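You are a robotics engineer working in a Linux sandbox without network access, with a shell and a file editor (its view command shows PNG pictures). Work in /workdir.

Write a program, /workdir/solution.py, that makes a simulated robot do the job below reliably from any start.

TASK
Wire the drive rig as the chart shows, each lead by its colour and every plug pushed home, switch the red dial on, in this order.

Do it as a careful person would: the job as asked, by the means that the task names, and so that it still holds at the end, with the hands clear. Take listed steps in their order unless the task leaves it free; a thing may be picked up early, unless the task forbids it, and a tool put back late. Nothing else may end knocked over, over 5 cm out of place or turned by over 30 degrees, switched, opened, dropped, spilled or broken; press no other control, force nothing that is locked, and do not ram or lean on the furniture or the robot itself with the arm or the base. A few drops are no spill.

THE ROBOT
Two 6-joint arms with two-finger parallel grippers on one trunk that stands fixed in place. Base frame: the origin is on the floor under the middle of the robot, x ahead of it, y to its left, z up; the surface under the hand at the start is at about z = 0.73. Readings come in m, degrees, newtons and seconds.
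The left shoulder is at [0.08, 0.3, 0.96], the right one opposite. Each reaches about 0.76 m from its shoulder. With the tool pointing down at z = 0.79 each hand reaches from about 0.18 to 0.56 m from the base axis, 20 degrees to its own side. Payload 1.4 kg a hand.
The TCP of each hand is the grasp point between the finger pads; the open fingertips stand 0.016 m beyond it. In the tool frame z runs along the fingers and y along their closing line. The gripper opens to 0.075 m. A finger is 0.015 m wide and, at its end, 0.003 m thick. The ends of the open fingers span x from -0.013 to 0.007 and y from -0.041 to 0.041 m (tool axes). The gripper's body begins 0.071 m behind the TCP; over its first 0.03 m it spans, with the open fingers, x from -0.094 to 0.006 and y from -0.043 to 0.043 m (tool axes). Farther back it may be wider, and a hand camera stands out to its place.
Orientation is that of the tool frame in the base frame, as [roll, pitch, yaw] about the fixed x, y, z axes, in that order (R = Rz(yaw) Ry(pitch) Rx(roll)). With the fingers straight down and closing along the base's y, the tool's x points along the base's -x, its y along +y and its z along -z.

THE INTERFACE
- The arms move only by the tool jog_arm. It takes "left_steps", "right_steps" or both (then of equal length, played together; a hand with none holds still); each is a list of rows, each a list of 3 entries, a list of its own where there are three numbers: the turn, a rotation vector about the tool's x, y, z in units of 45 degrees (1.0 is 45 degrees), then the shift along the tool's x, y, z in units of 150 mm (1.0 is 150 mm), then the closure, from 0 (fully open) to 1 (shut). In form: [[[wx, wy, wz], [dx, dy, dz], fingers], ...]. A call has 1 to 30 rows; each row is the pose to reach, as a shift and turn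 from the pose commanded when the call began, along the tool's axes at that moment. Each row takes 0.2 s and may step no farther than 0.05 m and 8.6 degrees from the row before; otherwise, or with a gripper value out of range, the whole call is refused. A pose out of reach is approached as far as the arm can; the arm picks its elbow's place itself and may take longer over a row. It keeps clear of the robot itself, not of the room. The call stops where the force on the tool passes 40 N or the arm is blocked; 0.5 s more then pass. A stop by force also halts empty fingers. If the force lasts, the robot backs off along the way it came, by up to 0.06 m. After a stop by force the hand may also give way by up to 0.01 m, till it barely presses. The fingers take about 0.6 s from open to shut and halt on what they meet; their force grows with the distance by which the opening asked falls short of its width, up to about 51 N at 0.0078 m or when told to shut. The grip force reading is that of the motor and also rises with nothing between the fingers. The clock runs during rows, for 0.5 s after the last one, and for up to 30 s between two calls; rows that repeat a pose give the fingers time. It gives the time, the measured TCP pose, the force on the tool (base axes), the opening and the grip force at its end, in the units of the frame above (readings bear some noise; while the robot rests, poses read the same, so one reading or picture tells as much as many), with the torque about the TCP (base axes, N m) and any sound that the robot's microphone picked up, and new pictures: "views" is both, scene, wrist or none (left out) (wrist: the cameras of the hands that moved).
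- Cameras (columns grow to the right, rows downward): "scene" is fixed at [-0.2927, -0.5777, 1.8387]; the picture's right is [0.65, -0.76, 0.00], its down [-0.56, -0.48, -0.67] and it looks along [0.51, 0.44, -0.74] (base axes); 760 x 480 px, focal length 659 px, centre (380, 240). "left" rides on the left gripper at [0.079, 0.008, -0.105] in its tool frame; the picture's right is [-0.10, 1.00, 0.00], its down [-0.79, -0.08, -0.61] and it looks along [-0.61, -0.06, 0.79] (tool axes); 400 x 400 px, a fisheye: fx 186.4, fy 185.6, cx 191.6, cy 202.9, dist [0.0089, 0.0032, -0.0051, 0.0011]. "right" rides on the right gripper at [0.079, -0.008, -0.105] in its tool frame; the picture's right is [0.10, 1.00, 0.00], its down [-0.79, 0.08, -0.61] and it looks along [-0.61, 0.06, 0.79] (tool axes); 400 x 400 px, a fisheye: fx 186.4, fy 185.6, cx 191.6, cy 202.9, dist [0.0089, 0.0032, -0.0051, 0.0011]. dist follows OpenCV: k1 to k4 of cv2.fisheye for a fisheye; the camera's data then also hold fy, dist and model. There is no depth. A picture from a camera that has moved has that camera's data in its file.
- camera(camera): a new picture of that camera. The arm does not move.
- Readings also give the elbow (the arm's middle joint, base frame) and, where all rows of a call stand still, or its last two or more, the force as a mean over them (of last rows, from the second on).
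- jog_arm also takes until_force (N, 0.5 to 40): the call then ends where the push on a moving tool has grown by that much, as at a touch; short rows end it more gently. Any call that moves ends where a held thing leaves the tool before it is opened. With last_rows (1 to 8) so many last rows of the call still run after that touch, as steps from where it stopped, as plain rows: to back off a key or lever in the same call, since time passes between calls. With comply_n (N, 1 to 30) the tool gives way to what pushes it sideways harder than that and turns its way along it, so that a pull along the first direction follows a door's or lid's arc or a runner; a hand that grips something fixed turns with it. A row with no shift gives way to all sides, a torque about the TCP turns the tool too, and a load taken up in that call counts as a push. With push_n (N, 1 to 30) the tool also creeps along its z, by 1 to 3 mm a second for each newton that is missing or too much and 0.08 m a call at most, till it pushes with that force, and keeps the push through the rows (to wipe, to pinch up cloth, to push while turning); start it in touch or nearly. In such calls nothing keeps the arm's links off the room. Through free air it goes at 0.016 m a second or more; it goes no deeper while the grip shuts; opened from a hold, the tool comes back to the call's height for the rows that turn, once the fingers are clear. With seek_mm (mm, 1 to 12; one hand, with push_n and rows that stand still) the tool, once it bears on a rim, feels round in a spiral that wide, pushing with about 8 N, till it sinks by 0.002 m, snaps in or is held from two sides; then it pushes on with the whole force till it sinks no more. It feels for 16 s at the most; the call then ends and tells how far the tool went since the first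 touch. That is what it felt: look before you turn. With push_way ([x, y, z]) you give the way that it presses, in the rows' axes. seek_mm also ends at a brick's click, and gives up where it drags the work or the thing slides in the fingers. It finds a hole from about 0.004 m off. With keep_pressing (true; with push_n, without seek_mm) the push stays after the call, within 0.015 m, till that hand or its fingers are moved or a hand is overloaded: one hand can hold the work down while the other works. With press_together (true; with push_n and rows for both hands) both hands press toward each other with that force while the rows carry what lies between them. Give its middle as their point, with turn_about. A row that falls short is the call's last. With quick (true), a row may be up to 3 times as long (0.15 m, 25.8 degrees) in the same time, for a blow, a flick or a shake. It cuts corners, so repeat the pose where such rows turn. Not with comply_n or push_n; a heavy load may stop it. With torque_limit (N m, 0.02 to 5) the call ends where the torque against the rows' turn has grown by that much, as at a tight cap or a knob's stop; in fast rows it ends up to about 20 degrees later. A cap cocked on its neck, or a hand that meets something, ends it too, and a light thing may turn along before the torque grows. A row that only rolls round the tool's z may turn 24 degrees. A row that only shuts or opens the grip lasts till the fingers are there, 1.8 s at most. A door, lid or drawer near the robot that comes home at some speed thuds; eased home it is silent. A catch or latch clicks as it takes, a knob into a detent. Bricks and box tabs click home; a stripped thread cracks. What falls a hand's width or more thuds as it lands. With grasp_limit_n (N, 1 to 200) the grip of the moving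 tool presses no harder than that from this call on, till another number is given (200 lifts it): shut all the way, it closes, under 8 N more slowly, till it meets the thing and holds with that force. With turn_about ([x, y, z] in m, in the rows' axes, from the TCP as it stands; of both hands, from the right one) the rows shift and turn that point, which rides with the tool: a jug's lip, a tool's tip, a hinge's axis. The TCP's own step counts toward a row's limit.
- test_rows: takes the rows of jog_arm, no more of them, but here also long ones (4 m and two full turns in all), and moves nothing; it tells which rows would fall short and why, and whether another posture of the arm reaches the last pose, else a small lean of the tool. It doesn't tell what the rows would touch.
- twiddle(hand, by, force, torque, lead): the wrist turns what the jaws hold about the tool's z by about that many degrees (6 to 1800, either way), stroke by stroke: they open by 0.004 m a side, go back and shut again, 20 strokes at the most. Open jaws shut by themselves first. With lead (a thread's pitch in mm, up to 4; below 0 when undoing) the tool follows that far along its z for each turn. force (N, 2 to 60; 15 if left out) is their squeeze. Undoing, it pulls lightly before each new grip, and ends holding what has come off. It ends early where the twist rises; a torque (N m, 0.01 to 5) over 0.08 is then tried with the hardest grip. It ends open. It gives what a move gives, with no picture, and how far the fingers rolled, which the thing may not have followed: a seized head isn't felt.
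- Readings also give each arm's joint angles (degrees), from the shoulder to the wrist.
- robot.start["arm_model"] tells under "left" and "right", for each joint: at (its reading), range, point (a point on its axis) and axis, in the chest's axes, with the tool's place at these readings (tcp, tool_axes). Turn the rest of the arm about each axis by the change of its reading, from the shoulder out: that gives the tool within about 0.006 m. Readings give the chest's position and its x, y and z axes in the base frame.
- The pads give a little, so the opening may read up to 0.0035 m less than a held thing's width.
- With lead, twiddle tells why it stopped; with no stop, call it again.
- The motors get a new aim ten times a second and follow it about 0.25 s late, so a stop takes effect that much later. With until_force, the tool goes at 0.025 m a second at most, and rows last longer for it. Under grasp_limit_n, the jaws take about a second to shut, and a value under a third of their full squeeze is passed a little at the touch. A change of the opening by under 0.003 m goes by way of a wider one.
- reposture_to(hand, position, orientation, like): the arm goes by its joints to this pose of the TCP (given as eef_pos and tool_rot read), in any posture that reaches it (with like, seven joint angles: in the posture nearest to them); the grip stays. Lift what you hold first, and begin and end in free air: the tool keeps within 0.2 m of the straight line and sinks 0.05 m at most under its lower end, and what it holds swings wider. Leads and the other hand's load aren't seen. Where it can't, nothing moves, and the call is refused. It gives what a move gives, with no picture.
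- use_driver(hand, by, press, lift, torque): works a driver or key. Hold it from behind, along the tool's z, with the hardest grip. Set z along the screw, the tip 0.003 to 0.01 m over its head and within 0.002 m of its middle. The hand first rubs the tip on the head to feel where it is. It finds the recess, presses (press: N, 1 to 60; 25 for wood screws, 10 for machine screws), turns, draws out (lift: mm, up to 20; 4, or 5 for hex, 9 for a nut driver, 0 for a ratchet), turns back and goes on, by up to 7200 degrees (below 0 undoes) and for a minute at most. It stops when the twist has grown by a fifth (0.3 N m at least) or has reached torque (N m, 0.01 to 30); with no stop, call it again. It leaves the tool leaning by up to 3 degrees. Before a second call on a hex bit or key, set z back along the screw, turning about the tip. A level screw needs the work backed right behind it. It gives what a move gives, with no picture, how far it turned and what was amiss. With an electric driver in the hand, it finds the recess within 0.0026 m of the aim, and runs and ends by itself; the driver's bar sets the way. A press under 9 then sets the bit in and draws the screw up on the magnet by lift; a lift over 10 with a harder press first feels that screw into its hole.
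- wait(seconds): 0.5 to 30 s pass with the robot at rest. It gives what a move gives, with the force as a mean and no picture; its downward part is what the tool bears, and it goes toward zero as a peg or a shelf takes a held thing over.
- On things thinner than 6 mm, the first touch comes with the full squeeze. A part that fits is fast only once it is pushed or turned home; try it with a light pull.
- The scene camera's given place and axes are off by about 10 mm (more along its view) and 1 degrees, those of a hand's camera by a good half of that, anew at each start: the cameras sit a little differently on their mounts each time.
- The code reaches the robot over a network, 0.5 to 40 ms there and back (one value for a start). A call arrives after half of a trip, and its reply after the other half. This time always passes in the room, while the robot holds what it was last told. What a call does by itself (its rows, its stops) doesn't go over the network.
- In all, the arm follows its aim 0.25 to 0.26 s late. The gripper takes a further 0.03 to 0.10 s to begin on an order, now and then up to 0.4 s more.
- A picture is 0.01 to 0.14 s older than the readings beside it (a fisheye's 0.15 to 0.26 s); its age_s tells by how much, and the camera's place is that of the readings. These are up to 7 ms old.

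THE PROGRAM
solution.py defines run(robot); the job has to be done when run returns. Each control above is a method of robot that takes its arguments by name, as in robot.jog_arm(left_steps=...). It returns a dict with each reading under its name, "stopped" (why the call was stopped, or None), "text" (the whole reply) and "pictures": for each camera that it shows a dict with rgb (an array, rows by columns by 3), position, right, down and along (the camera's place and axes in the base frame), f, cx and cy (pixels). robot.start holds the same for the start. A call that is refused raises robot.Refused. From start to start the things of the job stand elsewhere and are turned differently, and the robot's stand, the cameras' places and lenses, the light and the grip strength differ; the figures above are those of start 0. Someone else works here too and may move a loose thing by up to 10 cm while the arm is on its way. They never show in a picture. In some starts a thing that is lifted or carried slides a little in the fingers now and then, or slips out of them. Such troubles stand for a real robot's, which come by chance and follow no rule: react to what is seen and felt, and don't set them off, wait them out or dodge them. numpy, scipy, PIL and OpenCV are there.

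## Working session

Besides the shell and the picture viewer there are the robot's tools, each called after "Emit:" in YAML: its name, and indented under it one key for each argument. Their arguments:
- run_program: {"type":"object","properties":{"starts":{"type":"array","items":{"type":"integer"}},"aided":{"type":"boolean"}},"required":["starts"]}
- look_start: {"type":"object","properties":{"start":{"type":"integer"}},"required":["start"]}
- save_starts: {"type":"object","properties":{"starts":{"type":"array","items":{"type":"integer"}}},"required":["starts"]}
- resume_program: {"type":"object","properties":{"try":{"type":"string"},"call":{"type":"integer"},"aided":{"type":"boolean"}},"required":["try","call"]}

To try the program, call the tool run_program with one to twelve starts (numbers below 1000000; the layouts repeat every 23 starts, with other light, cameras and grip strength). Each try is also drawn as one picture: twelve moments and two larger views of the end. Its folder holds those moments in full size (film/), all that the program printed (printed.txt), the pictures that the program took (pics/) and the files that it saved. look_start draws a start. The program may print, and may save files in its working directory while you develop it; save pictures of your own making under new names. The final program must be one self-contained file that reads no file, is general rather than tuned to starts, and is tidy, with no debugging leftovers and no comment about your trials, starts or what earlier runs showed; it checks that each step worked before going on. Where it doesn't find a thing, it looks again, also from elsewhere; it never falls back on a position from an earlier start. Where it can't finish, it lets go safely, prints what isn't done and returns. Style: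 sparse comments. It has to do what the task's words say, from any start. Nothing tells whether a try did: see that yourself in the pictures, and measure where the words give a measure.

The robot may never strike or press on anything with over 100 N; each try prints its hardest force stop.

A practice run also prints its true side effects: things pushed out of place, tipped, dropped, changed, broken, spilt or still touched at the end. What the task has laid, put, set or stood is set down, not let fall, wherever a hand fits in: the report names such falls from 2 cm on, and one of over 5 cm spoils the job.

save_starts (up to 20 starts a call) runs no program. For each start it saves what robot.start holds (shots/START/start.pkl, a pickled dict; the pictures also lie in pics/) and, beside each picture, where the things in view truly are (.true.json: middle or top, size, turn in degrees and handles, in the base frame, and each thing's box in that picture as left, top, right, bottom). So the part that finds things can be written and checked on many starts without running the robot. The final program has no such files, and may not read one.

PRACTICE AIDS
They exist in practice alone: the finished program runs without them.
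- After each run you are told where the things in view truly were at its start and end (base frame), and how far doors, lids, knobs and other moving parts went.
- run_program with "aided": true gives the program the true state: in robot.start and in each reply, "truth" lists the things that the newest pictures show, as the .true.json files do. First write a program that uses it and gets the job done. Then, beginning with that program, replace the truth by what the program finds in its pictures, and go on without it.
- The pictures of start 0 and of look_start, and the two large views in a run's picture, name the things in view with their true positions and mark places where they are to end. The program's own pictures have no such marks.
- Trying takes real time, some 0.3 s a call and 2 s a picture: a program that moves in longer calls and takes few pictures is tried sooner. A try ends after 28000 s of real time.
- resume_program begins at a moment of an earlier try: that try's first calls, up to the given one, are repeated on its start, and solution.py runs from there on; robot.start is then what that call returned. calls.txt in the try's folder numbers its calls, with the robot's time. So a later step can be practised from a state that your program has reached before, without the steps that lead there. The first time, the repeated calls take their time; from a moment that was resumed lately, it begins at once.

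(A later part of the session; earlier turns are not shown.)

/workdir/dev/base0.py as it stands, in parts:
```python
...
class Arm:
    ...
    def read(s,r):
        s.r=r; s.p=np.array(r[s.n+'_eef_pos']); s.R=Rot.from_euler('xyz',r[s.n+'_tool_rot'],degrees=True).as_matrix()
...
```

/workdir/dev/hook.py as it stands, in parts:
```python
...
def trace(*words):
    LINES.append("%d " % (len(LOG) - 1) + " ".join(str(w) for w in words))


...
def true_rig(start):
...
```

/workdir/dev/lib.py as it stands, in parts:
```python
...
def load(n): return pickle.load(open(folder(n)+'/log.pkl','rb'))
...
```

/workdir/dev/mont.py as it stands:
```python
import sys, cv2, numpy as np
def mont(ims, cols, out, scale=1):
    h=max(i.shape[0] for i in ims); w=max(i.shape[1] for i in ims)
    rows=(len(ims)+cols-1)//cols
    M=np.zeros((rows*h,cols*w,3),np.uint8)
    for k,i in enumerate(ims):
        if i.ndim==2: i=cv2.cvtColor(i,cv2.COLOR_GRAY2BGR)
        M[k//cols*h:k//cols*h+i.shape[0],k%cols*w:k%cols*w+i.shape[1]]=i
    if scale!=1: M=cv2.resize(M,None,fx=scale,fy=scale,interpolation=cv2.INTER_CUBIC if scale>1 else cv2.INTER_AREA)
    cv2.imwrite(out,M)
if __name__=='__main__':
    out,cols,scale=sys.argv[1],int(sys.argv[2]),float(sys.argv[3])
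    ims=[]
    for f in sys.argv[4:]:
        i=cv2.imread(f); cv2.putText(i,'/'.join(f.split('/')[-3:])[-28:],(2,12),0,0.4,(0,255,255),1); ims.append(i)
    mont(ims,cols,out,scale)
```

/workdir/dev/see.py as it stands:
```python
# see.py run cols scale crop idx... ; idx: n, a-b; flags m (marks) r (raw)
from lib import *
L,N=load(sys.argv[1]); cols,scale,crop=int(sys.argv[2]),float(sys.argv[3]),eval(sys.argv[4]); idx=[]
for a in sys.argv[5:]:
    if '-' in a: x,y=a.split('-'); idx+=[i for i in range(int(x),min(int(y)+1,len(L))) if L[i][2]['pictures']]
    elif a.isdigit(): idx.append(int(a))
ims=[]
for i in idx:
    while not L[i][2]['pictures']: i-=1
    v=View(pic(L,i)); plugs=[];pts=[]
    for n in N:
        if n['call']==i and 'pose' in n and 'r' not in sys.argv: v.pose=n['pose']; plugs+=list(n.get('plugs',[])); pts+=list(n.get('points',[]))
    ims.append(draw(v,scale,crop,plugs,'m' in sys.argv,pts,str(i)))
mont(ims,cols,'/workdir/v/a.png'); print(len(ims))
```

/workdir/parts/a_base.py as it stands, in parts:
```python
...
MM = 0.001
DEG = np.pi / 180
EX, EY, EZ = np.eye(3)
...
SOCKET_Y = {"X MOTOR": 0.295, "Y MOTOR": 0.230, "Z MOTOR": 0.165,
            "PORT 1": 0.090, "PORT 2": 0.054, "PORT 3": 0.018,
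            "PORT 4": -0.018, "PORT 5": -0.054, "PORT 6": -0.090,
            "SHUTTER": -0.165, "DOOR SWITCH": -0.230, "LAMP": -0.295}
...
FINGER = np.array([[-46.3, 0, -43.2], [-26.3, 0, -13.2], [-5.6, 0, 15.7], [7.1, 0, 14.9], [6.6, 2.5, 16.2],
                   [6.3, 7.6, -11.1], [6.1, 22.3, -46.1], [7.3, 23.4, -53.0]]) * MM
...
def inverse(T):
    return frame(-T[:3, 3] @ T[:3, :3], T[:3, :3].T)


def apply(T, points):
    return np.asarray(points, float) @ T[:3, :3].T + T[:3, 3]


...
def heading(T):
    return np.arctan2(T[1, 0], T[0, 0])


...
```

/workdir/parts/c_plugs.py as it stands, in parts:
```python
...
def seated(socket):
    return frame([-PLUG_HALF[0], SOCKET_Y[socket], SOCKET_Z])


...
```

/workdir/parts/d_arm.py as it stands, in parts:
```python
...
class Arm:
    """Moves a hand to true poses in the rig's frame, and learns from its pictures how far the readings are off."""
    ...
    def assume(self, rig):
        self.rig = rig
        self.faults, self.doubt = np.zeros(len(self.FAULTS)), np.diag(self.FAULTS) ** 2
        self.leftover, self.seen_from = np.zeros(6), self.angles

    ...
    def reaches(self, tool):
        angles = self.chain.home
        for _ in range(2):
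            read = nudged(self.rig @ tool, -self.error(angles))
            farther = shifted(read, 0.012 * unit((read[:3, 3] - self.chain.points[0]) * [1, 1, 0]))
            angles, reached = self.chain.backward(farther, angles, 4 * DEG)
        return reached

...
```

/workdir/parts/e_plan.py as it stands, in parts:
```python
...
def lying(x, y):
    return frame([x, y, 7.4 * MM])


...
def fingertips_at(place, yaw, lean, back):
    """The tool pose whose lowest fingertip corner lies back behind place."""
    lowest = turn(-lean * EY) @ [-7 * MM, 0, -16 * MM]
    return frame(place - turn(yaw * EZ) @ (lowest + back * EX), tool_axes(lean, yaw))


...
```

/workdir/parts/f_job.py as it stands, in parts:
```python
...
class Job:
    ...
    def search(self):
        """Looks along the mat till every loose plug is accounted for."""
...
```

```bash
cd /workdir/dev; cat > t10.py <<'E'
from lib import *
L,N=load('17:30')
print([ (t['name'],) for t in L[372][2]['truth']])
for i in (369,370,371,373,375,377,509,510,536,537):
    r=L[i][2]; h='left' if i<500 or i>520 else 'right'
    print(i,L[i][0],r[h+'_force'],r[h+'_moment'],r[h+'_finger_force'],r[h+'_joint angles'])
E
python t10.py; python see.py 17:30 3 2.4 "(80,60,320,300)" 369 372 378 508 511 514 r; grep -n "BOX\|boxes\|0.072\|72" ../parts/b_vision.py | head -20
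```

```text
[('green lead',), ('green plug',), ('green plug',), ('red lead',), ('red plug',), ('red plug',), ('white lead',), ('white plug',), ('white plug',), ('blue lead',), ('blue plug',), ('blue plug',), ('yellow lead',), ('yellow plug',), ('yellow plug',), ('orange lead',)]
6Traceback (most recent call last):
  File "/workdir/dev/t10.py", line 6, in <module>
    print(i,L[i][0],r[h+'_force'],r[h+'_moment'],r[h+'_finger_force'],r[h+'_joint angles'])
                    ~^^^^^^^^^^^^
KeyError: 'left_force'
```

View /workdir/v/a.png

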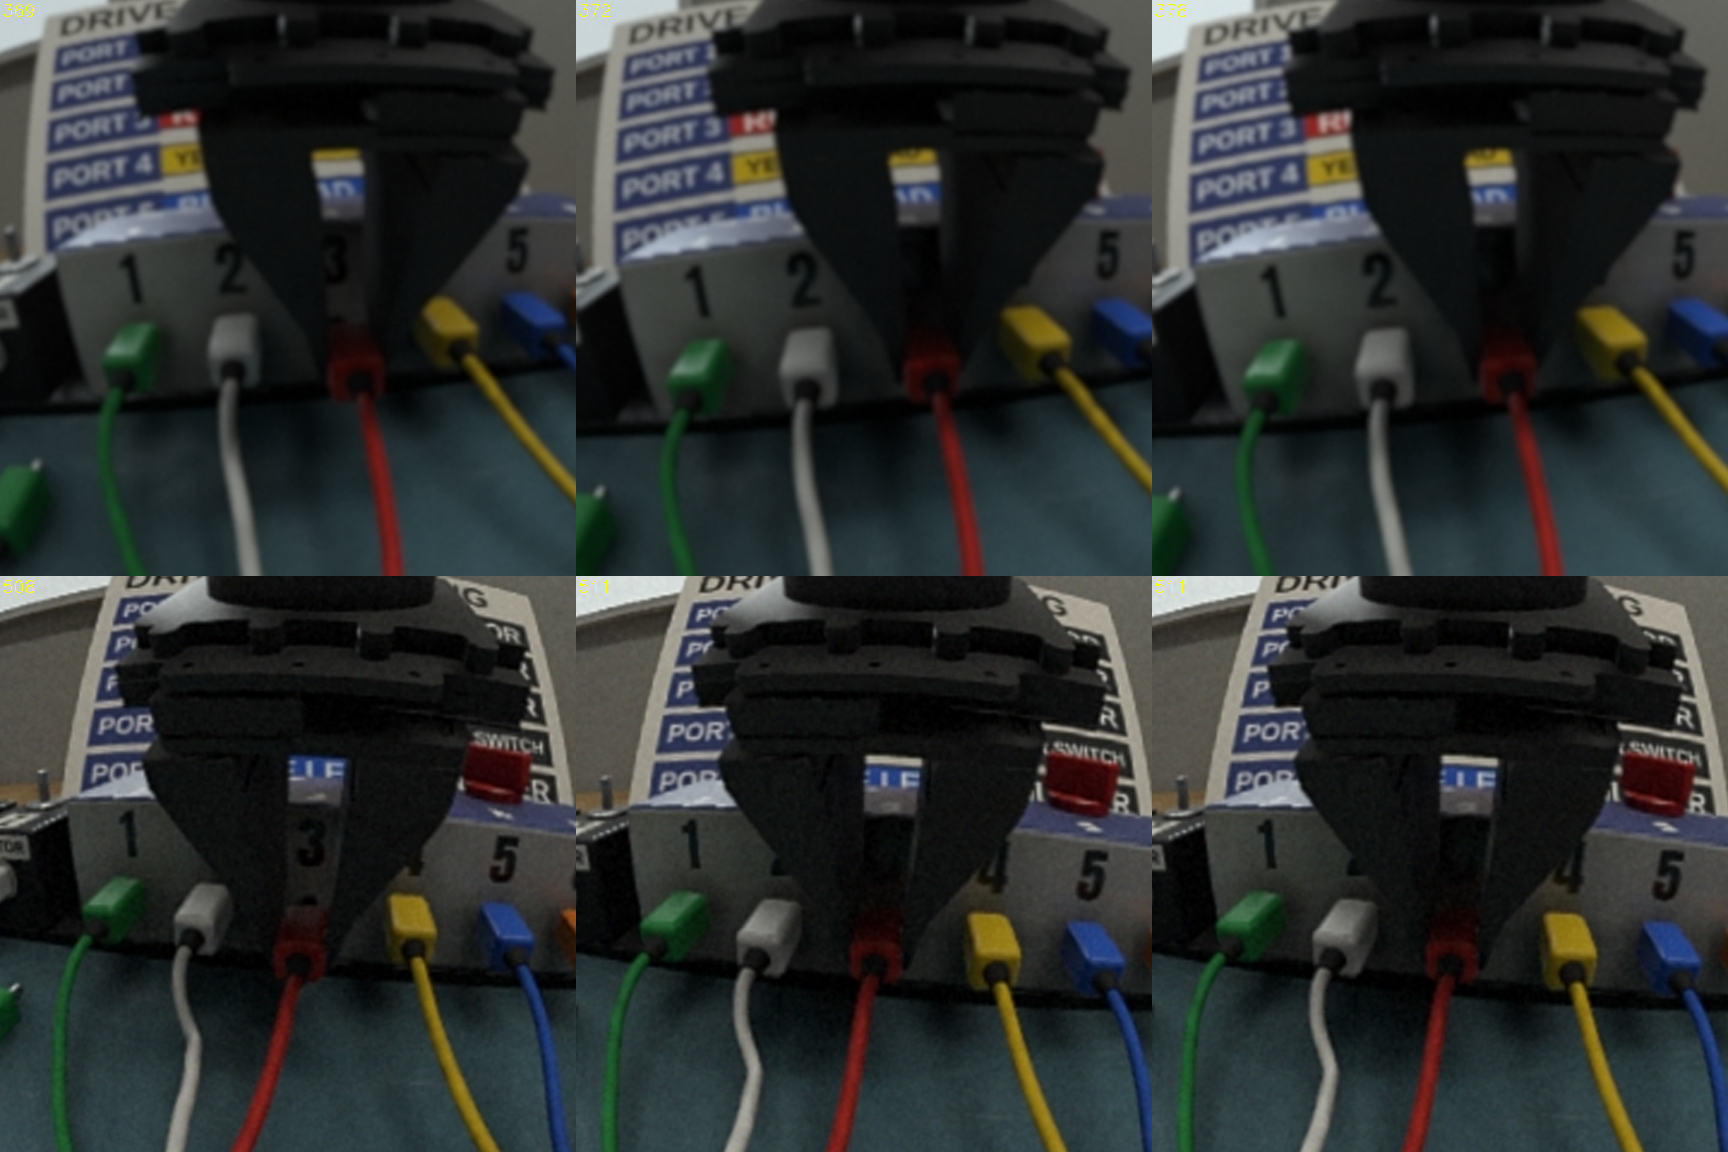

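```bash
cd /workdir/dev; sed -n 1,140p ../parts/b_vision.py
```

```text
# ---------------------------------------------------------------- pictures

BRIGHT, BLUISH, REDDISH, WARM = np.array([[1 / 3] * 3, [-0.7, -0.7, 1.4], [1, -0.5, -0.5], [0.7, 0, -0.7]])


class View:
    """A fisheye picture; pose is the camera's in the rig's frame, covered is what the gripper hides."""

    def __init__(self, data):
        self.rgb = np.asarray(data["rgb"])
        self.smooth = cv2.GaussianBlur(self.rgb.astype(np.float32), (0, 0), 0.7)
        self.focal = np.array([data["f"], data.get("fy", data["f"])], float)
        self.centre = np.array([data["cx"], data["cy"]], float)
        self.dist = np.r_[np.asarray(data["dist"], float)[::-1], 1.0]
        axes = np.array([data["right"], data["down"], data["along"]], float).T
        self.given = frame(data["position"], Rotation.from_matrix(axes).as_matrix())
        self.pose, self.quality = None, 0.0
        self.covered = np.zeros(self.rgb.shape[:2], np.uint8)
        self.hue, self.saturation, self.value = cv2.split(cv2.cvtColor(self.smooth, cv2.COLOR_RGB2HSV))

    def project(self, points, pose=None):
        pose = self.pose if pose is None else pose
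        p = (np.asarray(points, float) - pose[:3, 3]) @ pose[:3, :3]
        r = np.hypot(p[..., 0], p[..., 1]) + 1e-12
        angle = np.arctan2(r, p[..., 2])
        radius = angle * np.polyval(self.dist, np.minimum(angle, 1.4) ** 2)
        return self.centre + self.focal * p[..., :2] * (radius / r)[..., None]

    def rays(self, pixels):
        p = (np.asarray(pixels, float) - self.centre) / self.focal
        angle = radius = np.linalg.norm(p, axis=-1, keepdims=True) + 1e-12
        for _ in range(3):
            angle = radius / np.polyval(self.dist, np.minimum(angle, 1.4) ** 2)
        return np.concatenate([p / radius * np.sin(angle), np.cos(angle)], -1) @ self.pose[:3, :3].T

    def on_level(self, pixels, z):
        rays, eye = self.rays(pixels), self.pose[:3, 3]
        return eye + rays * (z - eye[2]) / np.minimum(rays[..., 2:], -1e-3)

    def all_pixels(self):
        return np.stack(np.indices(self.covered.shape)[::-1], -1)

    def in_picture(self, pixels, margin=4):
        size = np.array(self.rgb.shape[1::-1])
        return ((pixels >= margin) & (pixels < size - 1 - margin)).all(-1) & (
            np.linalg.norm(pixels - self.centre, axis=-1) < 1.11 * self.focal[0] - margin)

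    def shows(self, pixels):
        return self.in_picture(pixels) & (sample(self.covered, pixels) == 0)

    def tinted(self, hue, tolerance, saturation):
        off = np.abs((self.hue - hue + 180) % 360 - 180)
        return (ramp(off, tolerance + 3, tolerance - 3) * ramp(self.saturation, saturation - 0.08, saturation + 0.08)
                * ramp(self.value, 20, 35))

    def coloured(self, colour):
        """How surely each pixel has a lead's colour, from 0 to 1."""
        if colour in HUES:
            return self.tinted(*HUES[colour])
        red = self.smooth[..., 0]
        ground = cv2.morphologyEx(cv2.medianBlur(red, 5), cv2.MORPH_OPEN, np.ones((35, 35), np.uint8))
        return ramp(self.saturation, 0.27, 0.17) * ramp(red / (ground + 10), 1.1, 1.4) * ramp(red, 40, 60)


def sample(image, pixels):
    shape = pixels.shape[:-1]
    if not pixels.size:
        return np.zeros(shape + image.shape[2:], image.dtype)
    places = pixels.reshape(shape[0], -1, 2).astype(np.float32)
    values = cv2.remap(image, places, None, cv2.INTER_LINEAR, borderMode=cv2.BORDER_REPLICATE)
    return values.reshape(shape + image.shape[2:])


def edge_normals(view, pose, points, along, across=None):
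    """Pixels of points on edges, and the picture's directions across those edges."""
    pixels = view.project(points, pose)
    normals = unit(view.project(points + 1e-4 * along, pose) - pixels)[:, ::-1] * [1, -1]
    if across is not None:
        normals *= np.sign(((view.project(points + 1e-4 * across, pose) - pixels) * normals).sum(1))[:, None]
    return pixels, normals


def find_edges(image, pixels, normals, channels, reach):
    """Place and height of the steepest rise of each channel mix along each normal."""
    steps = np.arange(-reach - 1.5, reach + 1.6, 0.5)
    profile = (sample(image, pixels[:, None] + steps[:, None] * normals[:, None]) * channels[..., None, :]).sum(-1)
    rise, steps = profile[:, 4:] - profile[:, :-4], steps[3:-3]
    before, here, after = rise[:, :-2], rise[:, 1:-1], rise[:, 2:]
    peaks = np.where((here >= before) & (here > after), np.maximum(here, 0), 0)
    at = np.arange(len(pixels)), (peaks * (1 - 0.6 * (steps / reach) ** 2)).argmax(1)
    bend = np.maximum(2 * here[at] - before[at] - after[at], 1e-6)
    offsets = steps[at[1]] + np.clip(0.25 * (after[at] - before[at]) / bend, -0.25, 0.25)
    return pixels + offsets[:, None] * normals, peaks[at]


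# ---------------------------------------------------------------- the gripper in its own camera

def finger_outline(width):
    points, along = [], []
    for a, b, count in zip(FINGER[:-1], FINGER[1:], (5, 6, 4, 1, 7, 10, 3)):
        points += [a + (b - a) * (k + 0.5) / count + EY * width / 2 for k in range(count)]
        along += [unit(b - a)] * count
    points, along = np.array(points[2:]), np.array(along[2:])
    return np.vstack([points, points * [1, -1, 1]]), np.vstack([along, along * [-1, 1, -1]])


def fit_mount(nominal, shots):
    """The camera's true pose in the tool frame, from pictures of the fingers at known openings."""
    shifts = grid(*[np.arange(-18, 18.1, 1.5) * MM] * 3)
    score = -5 * (shifts ** 2).sum(1)
    for view, width in shots:
        points, along = finger_outline(width)
        normals = edge_normals(view, nominal, points, along)[1]
        pixels, light = view.project(points - shifts[:, None], nominal), np.log(view.smooth.mean(2) + 10)
        score += np.clip(sample(light, pixels + 1.5 * normals) - sample(light, pixels - 1.5 * normals),
                         -0.1, 0.3).mean(1)
    x = np.r_[shifts[score.argmax()], 0, 0, 0]
    for reach in (3, 2, 1.5):
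        edges, weights = [], []
        for view, width in shots:
            points, along = finger_outline(width)
            pixels, normals = edge_normals(view, nudged(nominal, x), points, along)
            found, strength = find_edges(view.smooth, pixels, normals, BRIGHT, reach)
            edges.append((view, points, found, normals))
            weights.append(4 * ramp(strength, 5, 15))
        x, _ = solve(lambda x: np.concatenate([((v.project(p, nudged(nominal, x)) - f) * n).sum(1)
                                               for v, p, f, n in edges]),
                     x, np.concatenate(weights), np.diag(np.r_[6, 4, 6, 6, 6, 6] * MM) ** 2, reach / 2)
    return nudged(nominal, x)


def gripper_cover(view, mount, width):
    side = width / 2 + 0.027
    body = [[0.007, side, -0.05], [0.007, 0, -0.05], [0.007, -side, -0.05], [0, -0.05, -0.09],
            [-0.015, -0.03, -0.12], [-0.015, -0.03, -0.2], [-0.015, 0.03, -0.2], [-0.015, 0.03, -0.12], [0, 0.05, -0.09]]
    cover = np.zeros(view.rgb.shape[:2], np.uint8)
    for outline in (body, FINGER + EY * width / 2, (FINGER + EY * width / 2) * [1, -1, 1]):
        cv2.fillPoly(cover, [view.project(outline, mount).round().astype(np.int32)], 1)
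    return cover
```

```bash
cd /workdir/dev; cat > t10.py <<'E'
from lib import *
import re
rows=[]
for f in sorted(glob.glob('/workdir/runs/017_*')):
    L,N=pickle.load(open(f+'/log.pkl','rb'))
    held=None
    for l in open(f+'/trace.txt'):
        m=re.search(r'held \[(.*?)\]',l)
        if m: held=[float(x) for x in m.group(1).split()]
        m=re.match(r'(\d+) pushed (PORT \d) (\d+) 2 (\S+) (\w*)',l)
        if m and (m.group(3)=='13'):
            i=int(m.group(1)); n=[n for n in N if n['call']==i+1 and 'tool' in n][0]
            T=n['tool']; e=apply(inverse(T),[0,SOCKET_Y[m.group(2)],0.072])
            lean=np.degrees(np.arctan2(T[0,2],-T[2,2]))
            rows.append((m.group(2),n['hand'][0],f[-2:],held[0],held[2],float(m.group(4)),m.group(5),e[0]/MM,e[2]/MM,(np.interp(e[2],FINGER[:3,2],FINGER[:3,0])-e[0])/MM,lean,T[0,3]/MM))
for r in sorted(rows):
    if r[0] in('PORT 1','PORT 3','PORT 4'): print('%s %s %s held %.1f %.1f beyond %.1f %s edge %.1f %.1f gap %.1f lean %.1f tcpx %.1f'%r)
E
python t10.py
```

```text
PORT 1 l 23 held -1.6 13.5 beyond -2.0 SNAP edge -32.8 -14.1 gap 5.9 lean 28.4 tcpx -22.1
PORT 1 l 28 held -1.6 13.9 beyond -1.4 SNAP edge -32.6 -14.2 gap 5.6 lean 28.1 tcpx -22.1
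PORT 1 l 35 held -3.3 13.8 beyond -1.0 SNAP edge -33.7 -15.1 gap 6.2 lean 27.3 tcpx -23.1
PORT 1 l 38 held -2.9 14.6 beyond -0.1 SNAP edge -32.8 -14.3 gap 5.7 lean 28.3 tcpx -22.1
PORT 1 l 43 held -0.6 15.0 beyond -0.9 SNAP edge -31.7 -12.9 gap 5.6 lean 29.1 tcpx -21.4
PORT 1 l 45 held -2.2 14.3 beyond -0.7 SNAP edge -32.8 -14.2 gap 5.9 lean 28.3 tcpx -22.2
PORT 1 r 30 held -2.1 13.6 beyond -1.6 SNAP edge -32.8 -14.0 gap 6.0 lean 28.1 tcpx -22.3
PORT 1 r 31 held -0.3 13.4 beyond -1.6 SNAP edge -32.4 -14.2 gap 5.5 lean 29.0 tcpx -21.5
PORT 1 r 32 held -1.3 13.8 beyond -0.9 SNAP edge -32.0 -13.8 gap 5.3 lean 28.0 tcpx -21.8
PORT 1 r 34 held -1.0 13.4 beyond 0.0 SNAP edge -31.7 -14.8 gap 4.3 lean 28.7 tcpx -20.7
PORT 1 r 40 held -1.2 14.7 beyond -1.0 SNAP edge -31.8 -13.0 gap 5.7 lean 28.0 tcpx -22.0
PORT 1 r 41 held -1.0 13.2 beyond -1.5 SNAP edge -32.8 -14.2 gap 5.8 lean 28.8 tcpx -21.9
PORT 3 l 23 held -1.9 14.0 beyond -1.5 SNAP edge -32.8 -13.6 gap 6.2 lean 27.5 tcpx -22.8
PORT 3 l 28 held -1.6 14.6 beyond -0.8 SNAP edge -32.0 -13.3 gap 5.6 lean 27.7 tcpx -22.2
PORT 3 l 30 held 0.1 13.3 beyond -2.7  edge -32.0 -13.8 gap 5.3 lean 27.7 tcpx -21.9
PORT 3 l 30 held 0.1 13.3 beyond -2.5  edge -32.2 -13.9 gap 5.5 lean 28.1 tcpx -21.9
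PORT 3 l 30 held 0.1 13.3 beyond -2.4  edge -32.1 -13.9 gap 5.4 lean 27.9 tcpx -21.9
PORT 3 l 30 held 0.1 13.3 beyond -2.3  edge -32.2 -13.8 gap 5.5 lean 28.1 tcpx -21.9
PORT 3 l 30 held 0.1 13.3 beyond -2.3  edge -32.2 -13.9 gap 5.4 lean 28.1 tcpx -21.8
PORT 3 l 31 held -1.7 15.4 beyond -0.3 SNAP edge -32.0 -13.0 gap 5.9 lean 28.6 tcpx -21.9
PORT 3 l 32 held -1.5 14.3 beyond -2.0 SNAP edge -32.8 -13.6 gap 6.2 lean 27.3 tcpx -22.9
PORT 3 l 34 held -2.7 14.0 beyond -0.9 SNAP edge -32.4 -14.2 gap 5.4 lean 27.3 tcpx -22.3
PORT 3 l 35 held -2.2 13.4 beyond -1.1 SNAP edge -32.3 -14.1 gap 5.4 lean 27.5 tcpx -22.1
PORT 3 l 38 held -2.3 14.2 beyond -0.1 SNAP edge -32.1 -14.3 gap 5.1 lean 27.7 tcpx -21.8
PORT 3 l 40 held -3.3 15.4 beyond -1.9 SNAP edge -37.2 -7.6 gap 14.8 lean 36.4 tcpx -25.4
PORT 3 l 41 held -0.3 13.9 beyond -1.9 SNAP edge -32.2 -13.0 gap 6.0 lean 28.4 tcpx -22.1
PORT 3 l 43 held -1.2 13.8 beyond -1.1 SNAP edge -32.6 -13.8 gap 5.9 lean 29.1 tcpx -21.8
PORT 3 l 45 held -2.2 14.7 beyond -0.4 SNAP edge -32.4 -13.4 gap 6.0 lean 28.1 tcpx -22.3
PORT 3 r 30 held -2.4 13.3 beyond -1.1 SNAP edge -33.0 -14.1 gap 6.1 lean 28.1 tcpx -22.5
PORT 4 l 23 held -2.0 13.7 beyond -0.8 SNAP edge -33.2 -14.4 gap 6.1 lean 27.7 tcpx -22.7
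PORT 4 l 28 held -1.8 12.8 beyond -1.2 SNAP edge -32.8 -14.5 gap 5.6 lean 28.3 tcpx -22.0
PORT 4 l 31 held -2.7 13.6 beyond -1.7 SNAP edge -33.4 -14.3 gap 6.3 lean 26.9 tcpx -23.3
PORT 4 l 35 held -2.8 14.2 beyond -1.9 SNAP edge -32.9 -13.6 gap 6.4 lean 26.9 tcpx -23.2
PORT 4 l 38 held -2.1 12.9 beyond -1.6 SNAP edge -32.4 -14.7 gap 5.1 lean 27.0 tcpx -22.2
PORT 4 l 41 held -1.8 15.0 beyond -2.0 SNAP edge -36.0 -7.7 gap 13.7 lean 36.9 tcpx -24.2
PORT 4 l 43 held -2.5 13.7 beyond -1.8 SNAP edge -33.0 -14.0 gap 6.2 lean 27.5 tcpx -22.8
PORT 4 l 45 held -1.7 13.1 beyond -1.4 SNAP edge -32.6 -14.0 gap 5.8 lean 28.0 tcpx -22.3
PORT 4 r 30 held -2.3 13.7 beyond -1.3 SNAP edge -33.4 -13.2 gap 7.1 lean 28.4 tcpx -23.1
PORT 4 r 32 held -2.4 14.5 beyond -0.7 SNAP edge -32.7 -13.2 gap 6.4 lean 27.6 tcpx -22.9
PORT 4 r 34 held 0.4 14.3 beyond -1.0 SNAP edge -30.3 -12.8 gap 4.3 lean 28.0 tcpx -20.7
PORT 4 r 40 held -1.6 12.7 beyond -1.9 SNAP edge -33.0 -14.1 gap 6.0 lean 27.9 tcpx -22.5
```

```bash
cd /workdir/dev; python see.py 17:30 4 1.1 None 561 568 570 572 574 576 578 583 r; cat > t11.py <<'E'
from lib import *
L,N=load('17:30')
for i in range(560,590):
    r=L[i][2]
    if L[i][0]!='camera': print(i,len(L[i][1]['left_steps']),np.array(r['left_eef_pos'])*1e3,r['left_tool_rot'],r['left_force'],r['left_gripper_width'],r['left_joint angles'])
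    else: print(i,[np.array(t['centre'])*1e3 for t in r.get('truth',[]) if t['name'] in('red plug','green plug')])
E
python t11.py
```

```text
8
560 10 [459.  193.4 784.7] [179.9, 29.8, 179.9] [-1.7, 0.4, 0.0] 0.0141 [16.8, 29.8, 0.0, 117.3, 4.2, 98.3, 14.6]
561 [array([459., 195., 773.]), array([468., -10., 771.]), array([472., 130., 772.]), array([469., -82., 771.])]
562 4 [465.1 194.  785.3] [179.8, 29.6, 179.9] [-1.4, -0.1, 0.9] 0.0141 [16.4, 30.8, 0.0, 115.4, 5.3, 98.2, 14.3]
563 26 [469.4 193.  783.6] [-180.0, 30.4, -180.0] [0.5, -0.1, -2.8] 0.0141 [16.4, 31.4, 0.0, 115.3, 4.0, 98.2, 14.2]
564 [array([469., 195., 771.]), array([469., -10., 771.]), array([472., 130., 772.]), array([470., -82., 771.])]
565 26 [469.9 193.6 784. ] [179.9, 30.3, 179.9] [2.1, -1.1, -3.0] 0.0141 [16.3, 31.4, 0.0, 115.0, 4.3, 98.2, 14.1]
566 [array([470., 195., 771.]), array([469., -10., 771.]), array([473., 130., 772.]), array([470., -81., 771.])]
567 28 [482.6 192.8 783.7] [-179.7, 33.6, -179.6] [2.9, 0.3, -6.3] 0.0141 [16.2, 32.2, 0.0, 115.4, -0.1, 98.9, 14.0]
568 [array([484., 196., 771.]), array([477.,  -8., 771.]), array([484., 132., 772.]), array([477., -80., 771.])]
569 5 [482.  193.2 782.9] [-178.7, 38.3, -178.0] [5.3, -0.8, -9.8] 0.0141 [16.6, 30.8, 0.0, 121.0, -8.8, 100.2, 14.8]
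570 [array([484., 196., 769.]), array([477.,  -8., 771.]), array([484., 132., 772.]), array([477., -80., 771.])]
571 7 [452.9 194.8 781.9] [-179.6, 37.7, -178.3] [-8.6, -1.1, 6.1] 0.0141 [18.0, 26.9, 0.0, 127.6, -10.7, 101.5, 15.8]
572 [array([453., 195., 769.]), array([457., -10., 771.]), array([457., 130., 772.]), array([460., -81., 771.])]
573 11 [452.4 194.2 784.4] [179.2, 28.4, 179.8] [-5.0, -0.4, 3.3] 0.0141 [17.1, 29.5, 0.0, 117.3, 6.0, 98.7, 15.0]
574 [array([451., 196., 773.]), array([457., -10., 771.]), array([457., 130., 772.]), array([460., -81., 771.])]
575 10 [452.7 195.1 784.9] [178.9, 26.2, 178.6] [-9.3, -0.6, 5.7] 0.0141 [16.7, 30.5, 0.0, 114.7, 9.7, 97.7, 13.7]
576 [array([450., 196., 774.]), array([457., -10., 771.]), array([457., 130., 772.]), array([460., -81., 771.])]
577 5 [444.6 201.4 785.3] [179.2, 32.2, 179.9] [1.6, -0.9, -0.2] 0.0141 [16.9, 26.4, 0.0, 124.1, -1.4, 99.7, 14.4]
578 [array([445., 203., 773.]), array([457., -10., 771.]), array([457., 130., 772.]), array([460., -81., 771.])]
579 4 [446.4 201.1 762.8] [179.2, 32.8, 179.9] [3.5, -1.2, -2.3] 0.0141 [16.9, 30.4, 0.0, 125.1, -7.0, 99.7, 14.3]
580 1 [446.9 203.6 761.7] [178.7, 34.3, -179.8] [5.3, -1.0, -3.6] 0.0141 [16.9, 30.3, 0.0, 126.6, -9.7, 100.9, 14.4]
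581 2 [447.8 205.1 761.7] [178.6, 34.5, -179.5] [1.0, -1.2, -1.0] 0.0279 [16.8, 30.3, 0.0, 126.7, -9.9, 101.0, 14.4]
582 6 [432.3 209.9 838.3] [177.8, 37.0, -178.8] [-0.2, 0.6, -1.8] 0.0279 [17.6, 14.0, 0.0, 128.5, 2.7, 103.4, 15.4]
583 [array([449., 204., 745.]), array([457., -10., 771.]), array([457., 130., 772.]), array([460., -81., 771.])]
584 6 [453.8 199.1 836.8] [-178.1, 31.9, -152.8] [-2.5, 1.7, 0.1] 0.0279 [19.0, 22.8, 0.0, 113.3, 19.2, 111.0, 41.0]
585 [array([449., 204., 745.]), array([457., -10., 771.]), array([457., 130., 772.]), array([460., -81., 771.])]
586 11 [446.2 199.5 779.7] [-178.2, 32.0, -151.7] [-8.9, 2.3, 14.4] 0.0276 [19.5, 29.7, 0.0, 118.9, 7.3, 111.7, 42.5]
587 2 [444.  199.  778.8] [-178.8, 31.4, -152.3] [-1.0, -0.3, 0.4] 0.0279 [19.6, 29.8, 0.0, 118.7, 8.2, 111.7, 42.5]
588 2 [439.9 195.5 763.6] [-178.9, 29.3, -153.1] [1.2, -1.6, 0.6] 0.0279 [19.6, 32.3, 0.0, 118.4, 7.4, 110.0, 42.3]
589 2 [438.8 195.8 762.3] [-179.2, 29.1, -153.2] [-1.6, 0.2, 1.7] 0.0138 [19.6, 32.5, 0.0, 118.3, 7.6, 110.0, 42.4]
```

View /workdir/v/a.png

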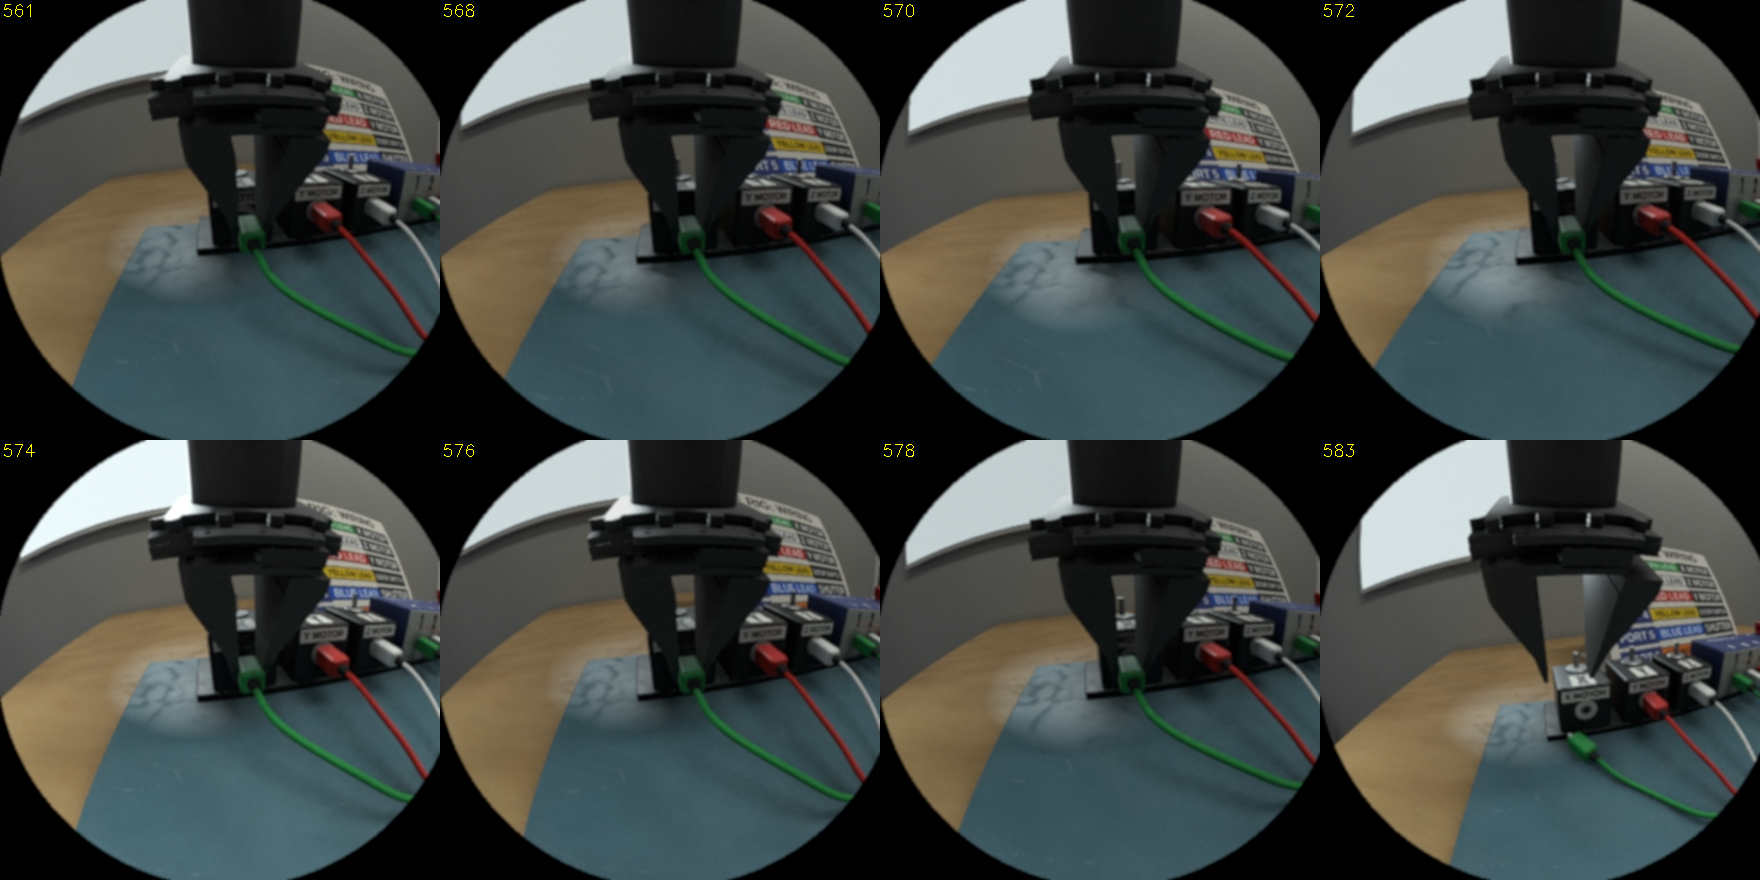

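```bash
cd /workdir/dev; cat > t12.py <<'E'
from lib import *
exec(open('/workdir/parts/e_plan.py').read())
class R: pass
for s in range(23):
    st=pickle.load(open(f'/workdir/shots/{s}/start.pkl','rb'))
    import json
    tr=json.load(open(glob.glob(f'/workdir/shots/{s}/**/*scene*.true.json',recursive=True)[0]))
    tr=tr if isinstance(tr,list) else tr.get('things',tr)
    rig=true_rig(dict(truth=tr)); r=R(); r.start=st
    arms=[Arm(r,'left'),Arm(r,'right')]
    for a in arms: a.assume(rig)
    out=''
    for lean in (27,31,36):
        for P in ([seated(k) for k in SOCKET_Y],[lying(-0.06,y) for y in np.linspace(.37,-.37,12)],[lying(-0.1,y) for y in np.linspace(.37,-.37,12)]):
            out+=''.join('.LRB'[sum(2**i*a.reaches(fingertips_at(p[:3,3]-5.4*MM*EZ,0,lean*DEG,8*MM)) for i,a in enumerate(arms))] for p in P)+' '
        out+='| '
    print('%2d'%s,'%4.0f %4.0f %3.0f'%(rig[0,3]*1e3,rig[1,3]*1e3,heading(rig)/DEG),out)
E
python t12.py; cd ../runs; grep -h "gripped" 017_*/trace.txt | sed 's/.*held \[//; s/\].*//' | awk '{l=int(-$5/5+0.5)*5; n[l]++; b=(7-$1)*cos($5/57.3)+(16-$3)*sin($5/57.3); s[l]+=b; q[l]+=b*b; if(!(l in m)||b<m[l])m[l]=b; if(b>M[l])M[l]=b} END{for(l in n) print l,n[l],s[l]/n[l],sqrt(q[l]/n[l]-(s[l]/n[l])^2),m[l],M[l]}'
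```

```text
 0  472   -6   1 LLLBBBBBBRRR LLLLBBBBRRRR LLLBBBBBRRRR | LLLBBBBBBRRR LLLBBBBBRRRR LLLBBBBBBRRR | LLLBBBBBBRRR LLLBBBBBRRRR LLLBBBBBBRRR | 
 1  479   54  -1 LLLLLBBBBBRR LLLLLBBBBRRR LLLLBBBBBRRR | LLLLBBBBBBRR LLLLLBBBBRRR LLLLBBBBBRRR | LLLLBBBBBBRR LLLLBBBBBRRR LLLLBBBBBBRR | 
 2  473  -58   1 LLBBBBBRRRRR LLLBBBBRRRRR LLLBBBBBRRRR | LLBBBBBBRRRR LLLBBBBRRRRR LLBBBBBBRRRR | LLBBBBBBRRRR LLBBBBBBRRRR LLBBBBBBRRRR | 
 3  478  -51   1 LLLBBBBBRRRR LLLBBBBRRRRR LLLBBBBBRRRR | LLBBBBBBRRRR LLLBBBBBRRRR LLLBBBBBRRRR | LLBBBBBBRRRR LLLBBBBBRRRR LLBBBBBBRRRR | 
 4  462   -4  -0 LLLBBBBBBRRR LLLLBBBBRRRR LLLBBBBBBRRR | LLLBBBBBBRRR LLLBBBBBRRRR LLLBBBBBBRRR | LLLBBBBBBRRR LLLBBBBBBRRR LLLBBBBBBRRR | 
 5  484  -50   0 LLLBBBBBRRRR LLLBBBBRRRRR LLLBBBBBRRRR | LLBBBBBBRRRR LLLBBBBBRRRR LLLBBBBBRRRR | LLBBBBBBRRRR LLLBBBBBRRRR LLBBBBBBRRRR | 
 6  484 -150   0 LBBBBRRRRRRR LLBBBBRRRRRR LBBBBBRRRRRR | LBBBBRRRRRRR LBBBBBRRRRRR LBBBBBRRRRRR | LBBBBBRRRRRR LBBBBBRRRRRR LBBBBBBRRRRR | 
 7  477 -100  -1 LLBBBBRRRRRR LLBBBBBRRRRR LLBBBBBRRRRR | LLBBBBBRRRRR LLBBBBBRRRRR LLBBBBBRRRRR | LBBBBBBRRRRR LLBBBBBRRRRR LLBBBBBRRRRR | 
 8  475  -59   0 LLBBBBBRRRRR LLLBBBBRRRRR LLLBBBBBRRRR | LLBBBBBBRRRR LLLBBBBRRRRR LLBBBBBBRRRR | LLBBBBBBRRRR LLLBBBBBRRRR LLBBBBBBRRRR | 
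 9  486 -110   0 LLBBBBRRRRRR LLBBBBRRRRRR LLBBBBBRRRRR | LBBBBBRRRRRR LLBBBBBRRRRR LLBBBBBRRRRR | LBBBBBBRRRRR LLBBBBBRRRRR LLBBBBBRRRRR | 
10  519  -51   1 LLLBBBBRRRRR LLLBBBBRRRRR LLLBBBBRRRRR | LLLBBBBRRRRR LLLBBBBRRRRR LLLBBBBBRRRR | LLBBBBBBRRRR LLLBBBBRRRRR LLLBBBBBRRRR | 
11  475 -105   1 LLBBBBRRRRRR LLBBBBBRRRRR LLBBBBBRRRRR | LBBBBBBRRRRR LLBBBBBRRRRR LLBBBBBRRRRR | LBBBBBBRRRRR LLBBBBBRRRRR LBBBBBBRRRRR | 
12  488  -59   1 LLLBBBBRRRRR LLLBBBBRRRRR LLLBBBBRRRRR | LLBBBBBBRRRR LLLBBBBRRRRR LLBBBBBBRRRR | LLBBBBBBRRRR LLLBBBBBRRRR LLBBBBBBRRRR | 
13  470   48   0 LLLLBBBBBRRR LLLLBBBBBRRR LLLLBBBBBRRR | LLLLBBBBBBRR LLLLBBBBBRRR LLLLBBBBBRRR | LLLBBBBBBBRR LLLLBBBBBRRR LLLLBBBBBBRR | 
14  538 -110   0 LLLBRRRRRRRR LLLBBBRRRRRR LLBBBBRRRRRR | LLBBBRRRRRRR LLLBBBRRRRRR LLBBBBBRRRRR | LLBBBBRRRRRR LLBBBBRRRRRR LLBBBBBRRRRR | 
15  484  -50   0 LLLBBBBBRRRR LLLBBBBRRRRR LLLBBBBBRRRR | LLBBBBBBRRRR LLLBBBBBRRRR LLLBBBBBRRRR | LLBBBBBBRRRR LLLBBBBBRRRR LLBBBBBBRRRR | 
16  534  -50   0 LLLBBBRRRRRR LLLLBBBRRRRR LLLBBBBRRRRR | LLLBBBBRRRRR LLLBBBBRRRRR LLLBBBBRRRRR | LLLBBBBRRRRR LLLBBBBRRRRR LLLBBBBBRRRR | 
17  524 -105   1 LLBBBRRRRRRR LLLBBBRRRRRR LLBBBBBRRRRR | LLBBBRRRRRRR LLBBBBRRRRRR LLBBBBBRRRRR | LLBBBBRRRRRR LLBBBBBRRRRR LLBBBBBRRRRR | 
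18  528  -58  -1 LLLBBBRRRRRR LLLLBBBRRRRR LLLBBBBRRRRR | LLLBBBBRRRRR LLLBBBBRRRRR LLLBBBBRRRRR | LLLBBBBRRRRR LLLBBBBRRRRR LLLBBBBBRRRR | 
19  488  -55   1 LLLBBBBRRRRR LLLBBBBRRRRR LLLBBBBBRRRR | LLBBBBBBRRRR LLLBBBBRRRRR LLLBBBBBRRRR | LLBBBBBBRRRR LLLBBBBBRRRR LLBBBBBBRRRR | 
20  467  -43   1 LLLBBBBBRRRR LLLBBBBBRRRR LLLBBBBBRRRR | LLBBBBBBRRRR LLLBBBBBRRRR LLLBBBBBRRRR | LLBBBBBBBRRR LLLBBBBBRRRR LLBBBBBBRRRR | 
21  476  -61  -1 LLBBBBBRRRRR LLLBBBBRRRRR LLLBBBBBRRRR | LLBBBBBBRRRR LLLBBBBRRRRR LLBBBBBBRRRR | LLBBBBBBRRRR LLLBBBBBRRRR LLBBBBBBRRRR | 
22  472  -48   1 LLBBBBBBRRRR LLLBBBBRRRRR LLLBBBBBRRRR | LLBBBBBBRRRR LLLBBBBBRRRR LLBBBBBBRRRR | LLBBBBBBBRRR LLLBBBBBRRRR LLBBBBBBRRRR | 
25 216 6.91945 0.717334 4.74846 8.70842
30 25 6.38584 1.13216 1.99677 8.12501
35 3 7.20753 0.606509 6.60442 8.03726
```

```bash
cd /workdir/dev; python see.py 17:30 3 2 "(60,100,340,380)" 455 469 473 478 484 493; sed -n 141,280p ../parts/b_vision.py
```

```text
6

# ---------------------------------------------------------------- the rig

Marks = namedtuple("Marks", "points along across facing channels")


def rig_marks():
    """Points on the rig's clear edges (drawn in mm); across points to the side where the channel is higher."""
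    marks, hole = [], SOCKET_Z / MM

    def line(a, b, across, count, facing, channel=BRIGHT):
        a, b = np.array(a, float), np.array(b, float)
        for k in range(count):
            marks.append(((a + (b - a) * (k + 0.5) / count) * MM, unit(b - a), across, facing, channel))

    def circle(centre, radius, u, v, sign, count, gap=0):
        for angle in (gap + (np.arange(count) + 0.5) / count * (360 - 2 * gap)) * DEG:
            out, facing = np.cos(angle) * u + np.sin(angle) * v, np.cross(u, v)
            marks.append(((centre + radius * out) * MM, np.cross(facing, out), sign * out, facing, BRIGHT))

    def box(centre, u, half_u, half_y, sign, count_u, count_y):
        for side in (-1, 1):
            for a, b, count in ((half_u * u, half_y * EY, count_u), (half_y * EY, half_u * u, count_y)):
                line(centre - 0.8 * a + side * b, centre + 0.8 * a + side * b, sign * side * unit(b), count,
                     np.cross(u, EY))

    line([0.6, -335, 0], [0.6, 335, 0], -EZ, 45, -EX)
    line([-244.6, -390, 0], [-244.6, 390, 0], -EX, 30, EZ, WARM)
    line([0, -118, 9.5], [0, 118, 9.5], EZ, 30, -EX)
    line([0, -118, 71.3], [0, 118, 71.3], EZ, 30, -EX, BLUISH)
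    line([66.5, -118, 71.3], [66.5, 118, 71.3], -EX, 20, EZ, BLUISH)
    line([0, 91.3, 48], [0, 91.3, 58], EY, 2, -EX)
    line([0, 86.9, 48], [0, 86.9, 58], -EY, 2, -EX)
    line([32.4, -243, 57.8], [32.4, -217, 57.8], EZ, 4, -EX, REDDISH)
    line([56.4, -243, 71.3], [56.4, -217, 71.3], -EX, 4, EZ, REDDISH)
    line([32.4, -178, 57.8], [32.4, -152, 57.8], -EZ, 4, -EX)
    for side in (-1, 1):
        line([0, side * 118.7, 10], [0, side * 118.7, 55], -side * EY, 8, -EX)
        line([-240, side * 399, 0], [40, side * 399, 0], side * EY, 10, EZ, WARM)
        line([32.4, side * 14.4 - 230, 60], [32.4, side * 14.4 - 230, 68], -side * EY, 2, -side * EY, REDDISH)
    for y in (90, 54, 18, -18, -54, -90, -165, -230, -295):
        circle(np.array([0, y, hole]), 3.1, EZ, EY, 1, 8)
    for y in (54, 18, -54, -90):
        box(np.array([0, y, 57.3]), EZ, 9.3, 4.9, 1, 2, 1)
        box(np.array([12.9, y, 71.3]), EX, 6.8, 3.5, -1, 2, 1)
    for y in (165, 230, 295):
        circle(np.array([0, y, hole]), 10.6, EZ, EY, -1, 12, gap=40)
        circle(np.array([0, y, hole]), 4.4, EZ, EY, 1, 8)
        circle(np.array([44.1, y, 60]), 11.8, EX, EY, -1, 8)
        box(np.array([16.1, y, 57.8]), EX, 12.6, 11.2, -1, 3, 3)
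        line([0, y - 20, 55], [0, y + 20, 55], -EZ, 5, -EX)
        line([0, -y - 21, 9.7], [0, -y + 21, 9.7], EZ, 6, -EX)
        line([0, -y - 21, 56.5], [0, -y + 21, 56.5], EZ, 3, -EX)
        line([26, -y - 20, 57.8], [26, -y + 20, 57.8], -EX, 4, EZ)
        for side in (-1, 1):
            line([0, y + side * 10, 43.5], [0, y + side * 21, 43.5], EZ, 2, -EX)
            line([0, y + side * 22.4, 44], [0, y + side * 22.4, 53], -side * EY, 2, -EX)
            line([1.8, side * 26 - y, 11], [1.8, side * 26 - y, 35], -side * EY, 4, -side * EY)
    return Marks(*(np.array(column, float) for column in zip(*marks)))


MARKS = rig_marks()
RIG_BLOCKS = np.array([[[3, -117, 0], [64, 117, 68]], [[33, -77, 70], [59, -48, 92]], [[33, -307, 58], [55, -283, 92]]]
                      + [[[3, y - 22, 0], [61, y + 22, 55]] for y in (295, 230, 165, -165, -230, -295)]) * MM


def behind(blocks, eye, points):
    """Which points the axis-parallel blocks hide from the eye."""
    way = eye - points + 1e-9
    a, b = (blocks[:, None, 0] - points) / way, (blocks[:, None, 1] - points) / way
    enter, leave = np.minimum(a, b).max(-1), np.maximum(a, b).min(-1)
    return ((leave > enter) & (leave > 0) & (enter < 1)).any(0)


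def search_rig(views):
    """The rig's rough pose in the base frame, from the colours of its faces; views are posed in that frame."""
    sides = [y + d for y in (0.165, 0.23, 0.295) for d in (-0.019, 0.019)]
    faces = [grid([0.03, 0.058], np.linspace(-0.112, 0.112, 12), [0.071]),
             np.vstack([grid([0], np.linspace(-0.112, 0.112, 12), [0.02]), grid([0], -np.array(sides), [0.02, 0.045])]),
             np.vstack([grid([0], sides, [0.02]), grid([0], np.linspace(-0.33, 0.33, 20), [0.004]),
                        grid([0.01], [-0.13, -0.1975, -0.2625, 0.13], [0.008])]),
             grid([-0.012, -0.03], np.linspace(-0.385, 0.385, 14), [0])]
    looks = [[view.tinted(230, 14, 0.3), ramp(view.saturation, 0.25, 0.15) * ramp(view.value, 45, 65),
              ramp(view.value, 55, 35), view.tinted(192, 22, 0.2)] for view in views]

    def score(poses):
        total = 0
        cos, sin = np.cos(poses[:, 2:]), np.sin(poses[:, 2:])
        for index, p in enumerate(faces):
            points = np.stack([poses[:, :1] + cos * p[:, 0] - sin * p[:, 1], poses[:, 1:2] + sin * p[:, 0] + cos * p[:, 1],
                               0 * cos + MAT_HEIGHT + p[:, 2]], -1)
            for view, look in zip(views, looks):
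                pixels = view.project(points)
                total = total + ((sample(look[index], pixels) - 0.4) * view.shows(pixels)).sum(1)
        return total

    poses = grid(np.arange(0.36, 0.7, 0.012), np.arange(-0.3, 0.3, 0.015), np.arange(-15, 16, 3) * DEG)
    poses = poses[score(poses).argmax()] + grid(np.arange(-12, 13, 3) * MM, np.arange(-21, 22, 3) * MM,
                                                np.arange(-3, 3.1, 0.5) * DEG)
    x, y, yaw = poses[np.argsort(score(poses))[-10:]].mean(0)
    return frame([x, y, MAT_HEIGHT], turn(yaw * EZ))


def match_rig(view, tool, mount, spread, hidden, wide):
    """Correction to the tool's pose that lays the rig's edges on the picture, its covariance and the share that fits."""
    camera = tool @ mount
    to_eye = camera[:3, 3] - MARKS.points
    pixels = view.project(MARKS.points, camera)
    seen = (view.in_picture(pixels) & (sample(hidden, pixels) == 0) & (np.linalg.norm(to_eye, axis=1) < 0.42)
            & ((unit(to_eye) * MARKS.facing).sum(1) > 0.22 * (1 - np.abs(MARKS.facing[:, 1])))
            & ~behind(RIG_BLOCKS, camera[:3, 3], MARKS.points))
    if seen.sum() < 50:
        return np.zeros(6), spread, 0.0
    points, along, across, _, channels = (column[seen] for column in MARKS)

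    def seen_at(x):
        return view.project(points, nudged(tool, x) @ mount)

    x = np.zeros(6)
    if wide:
        pixels, normals = edge_normals(view, camera, points, along, across)
        slopes = np.stack([(seen_at(1e-5 * e) - pixels) / 1e-5 for e in np.eye(6)])
        random, scatter = np.random.default_rng(0), 1.5 * spread
        for blur in (3, 3, 2, 2, 1.5, 1):
            light = cv2.GaussianBlur(np.log(view.smooth + 15), (0, 0), 0.6 * blur)
            tries = random.multivariate_normal(x, scatter, 800)
            moved = pixels + np.tensordot(tries, slopes, 1)
            rise = ((sample(light, moved + blur * normals) - sample(light, moved - blur * normals)) * channels).sum(-1)
            best = tries[np.argsort(np.clip(rise, -0.2, 0.3).sum(1))[-25:]]
            x, scatter = best.mean(0), 1.5 * np.cov(best.T) + 0.02 * scatter
    for reach in (4, 2.5, 1.5, 1.5):
        pixels, normals = edge_normals(view, nudged(tool, x) @ mount, points, along, across)
        found, strength = find_edges(view.smooth, pixels, normals, channels, reach)
        x, covariance = solve(lambda x: ((seen_at(x) - found) * normals).sum(1), x, 2 * ramp(strength, 4, 16),
                              spread, reach / 2)
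    fits = (strength > 6) & (np.abs(((seen_at(x) - found) * normals).sum(1)) < 0.7)
    upright = np.abs(across[:, 1]) > 0.7
    return x, covariance, min(fits.mean(), (fits[upright].sum() + 1) / (upright.sum() + 3) + 0.1)
```

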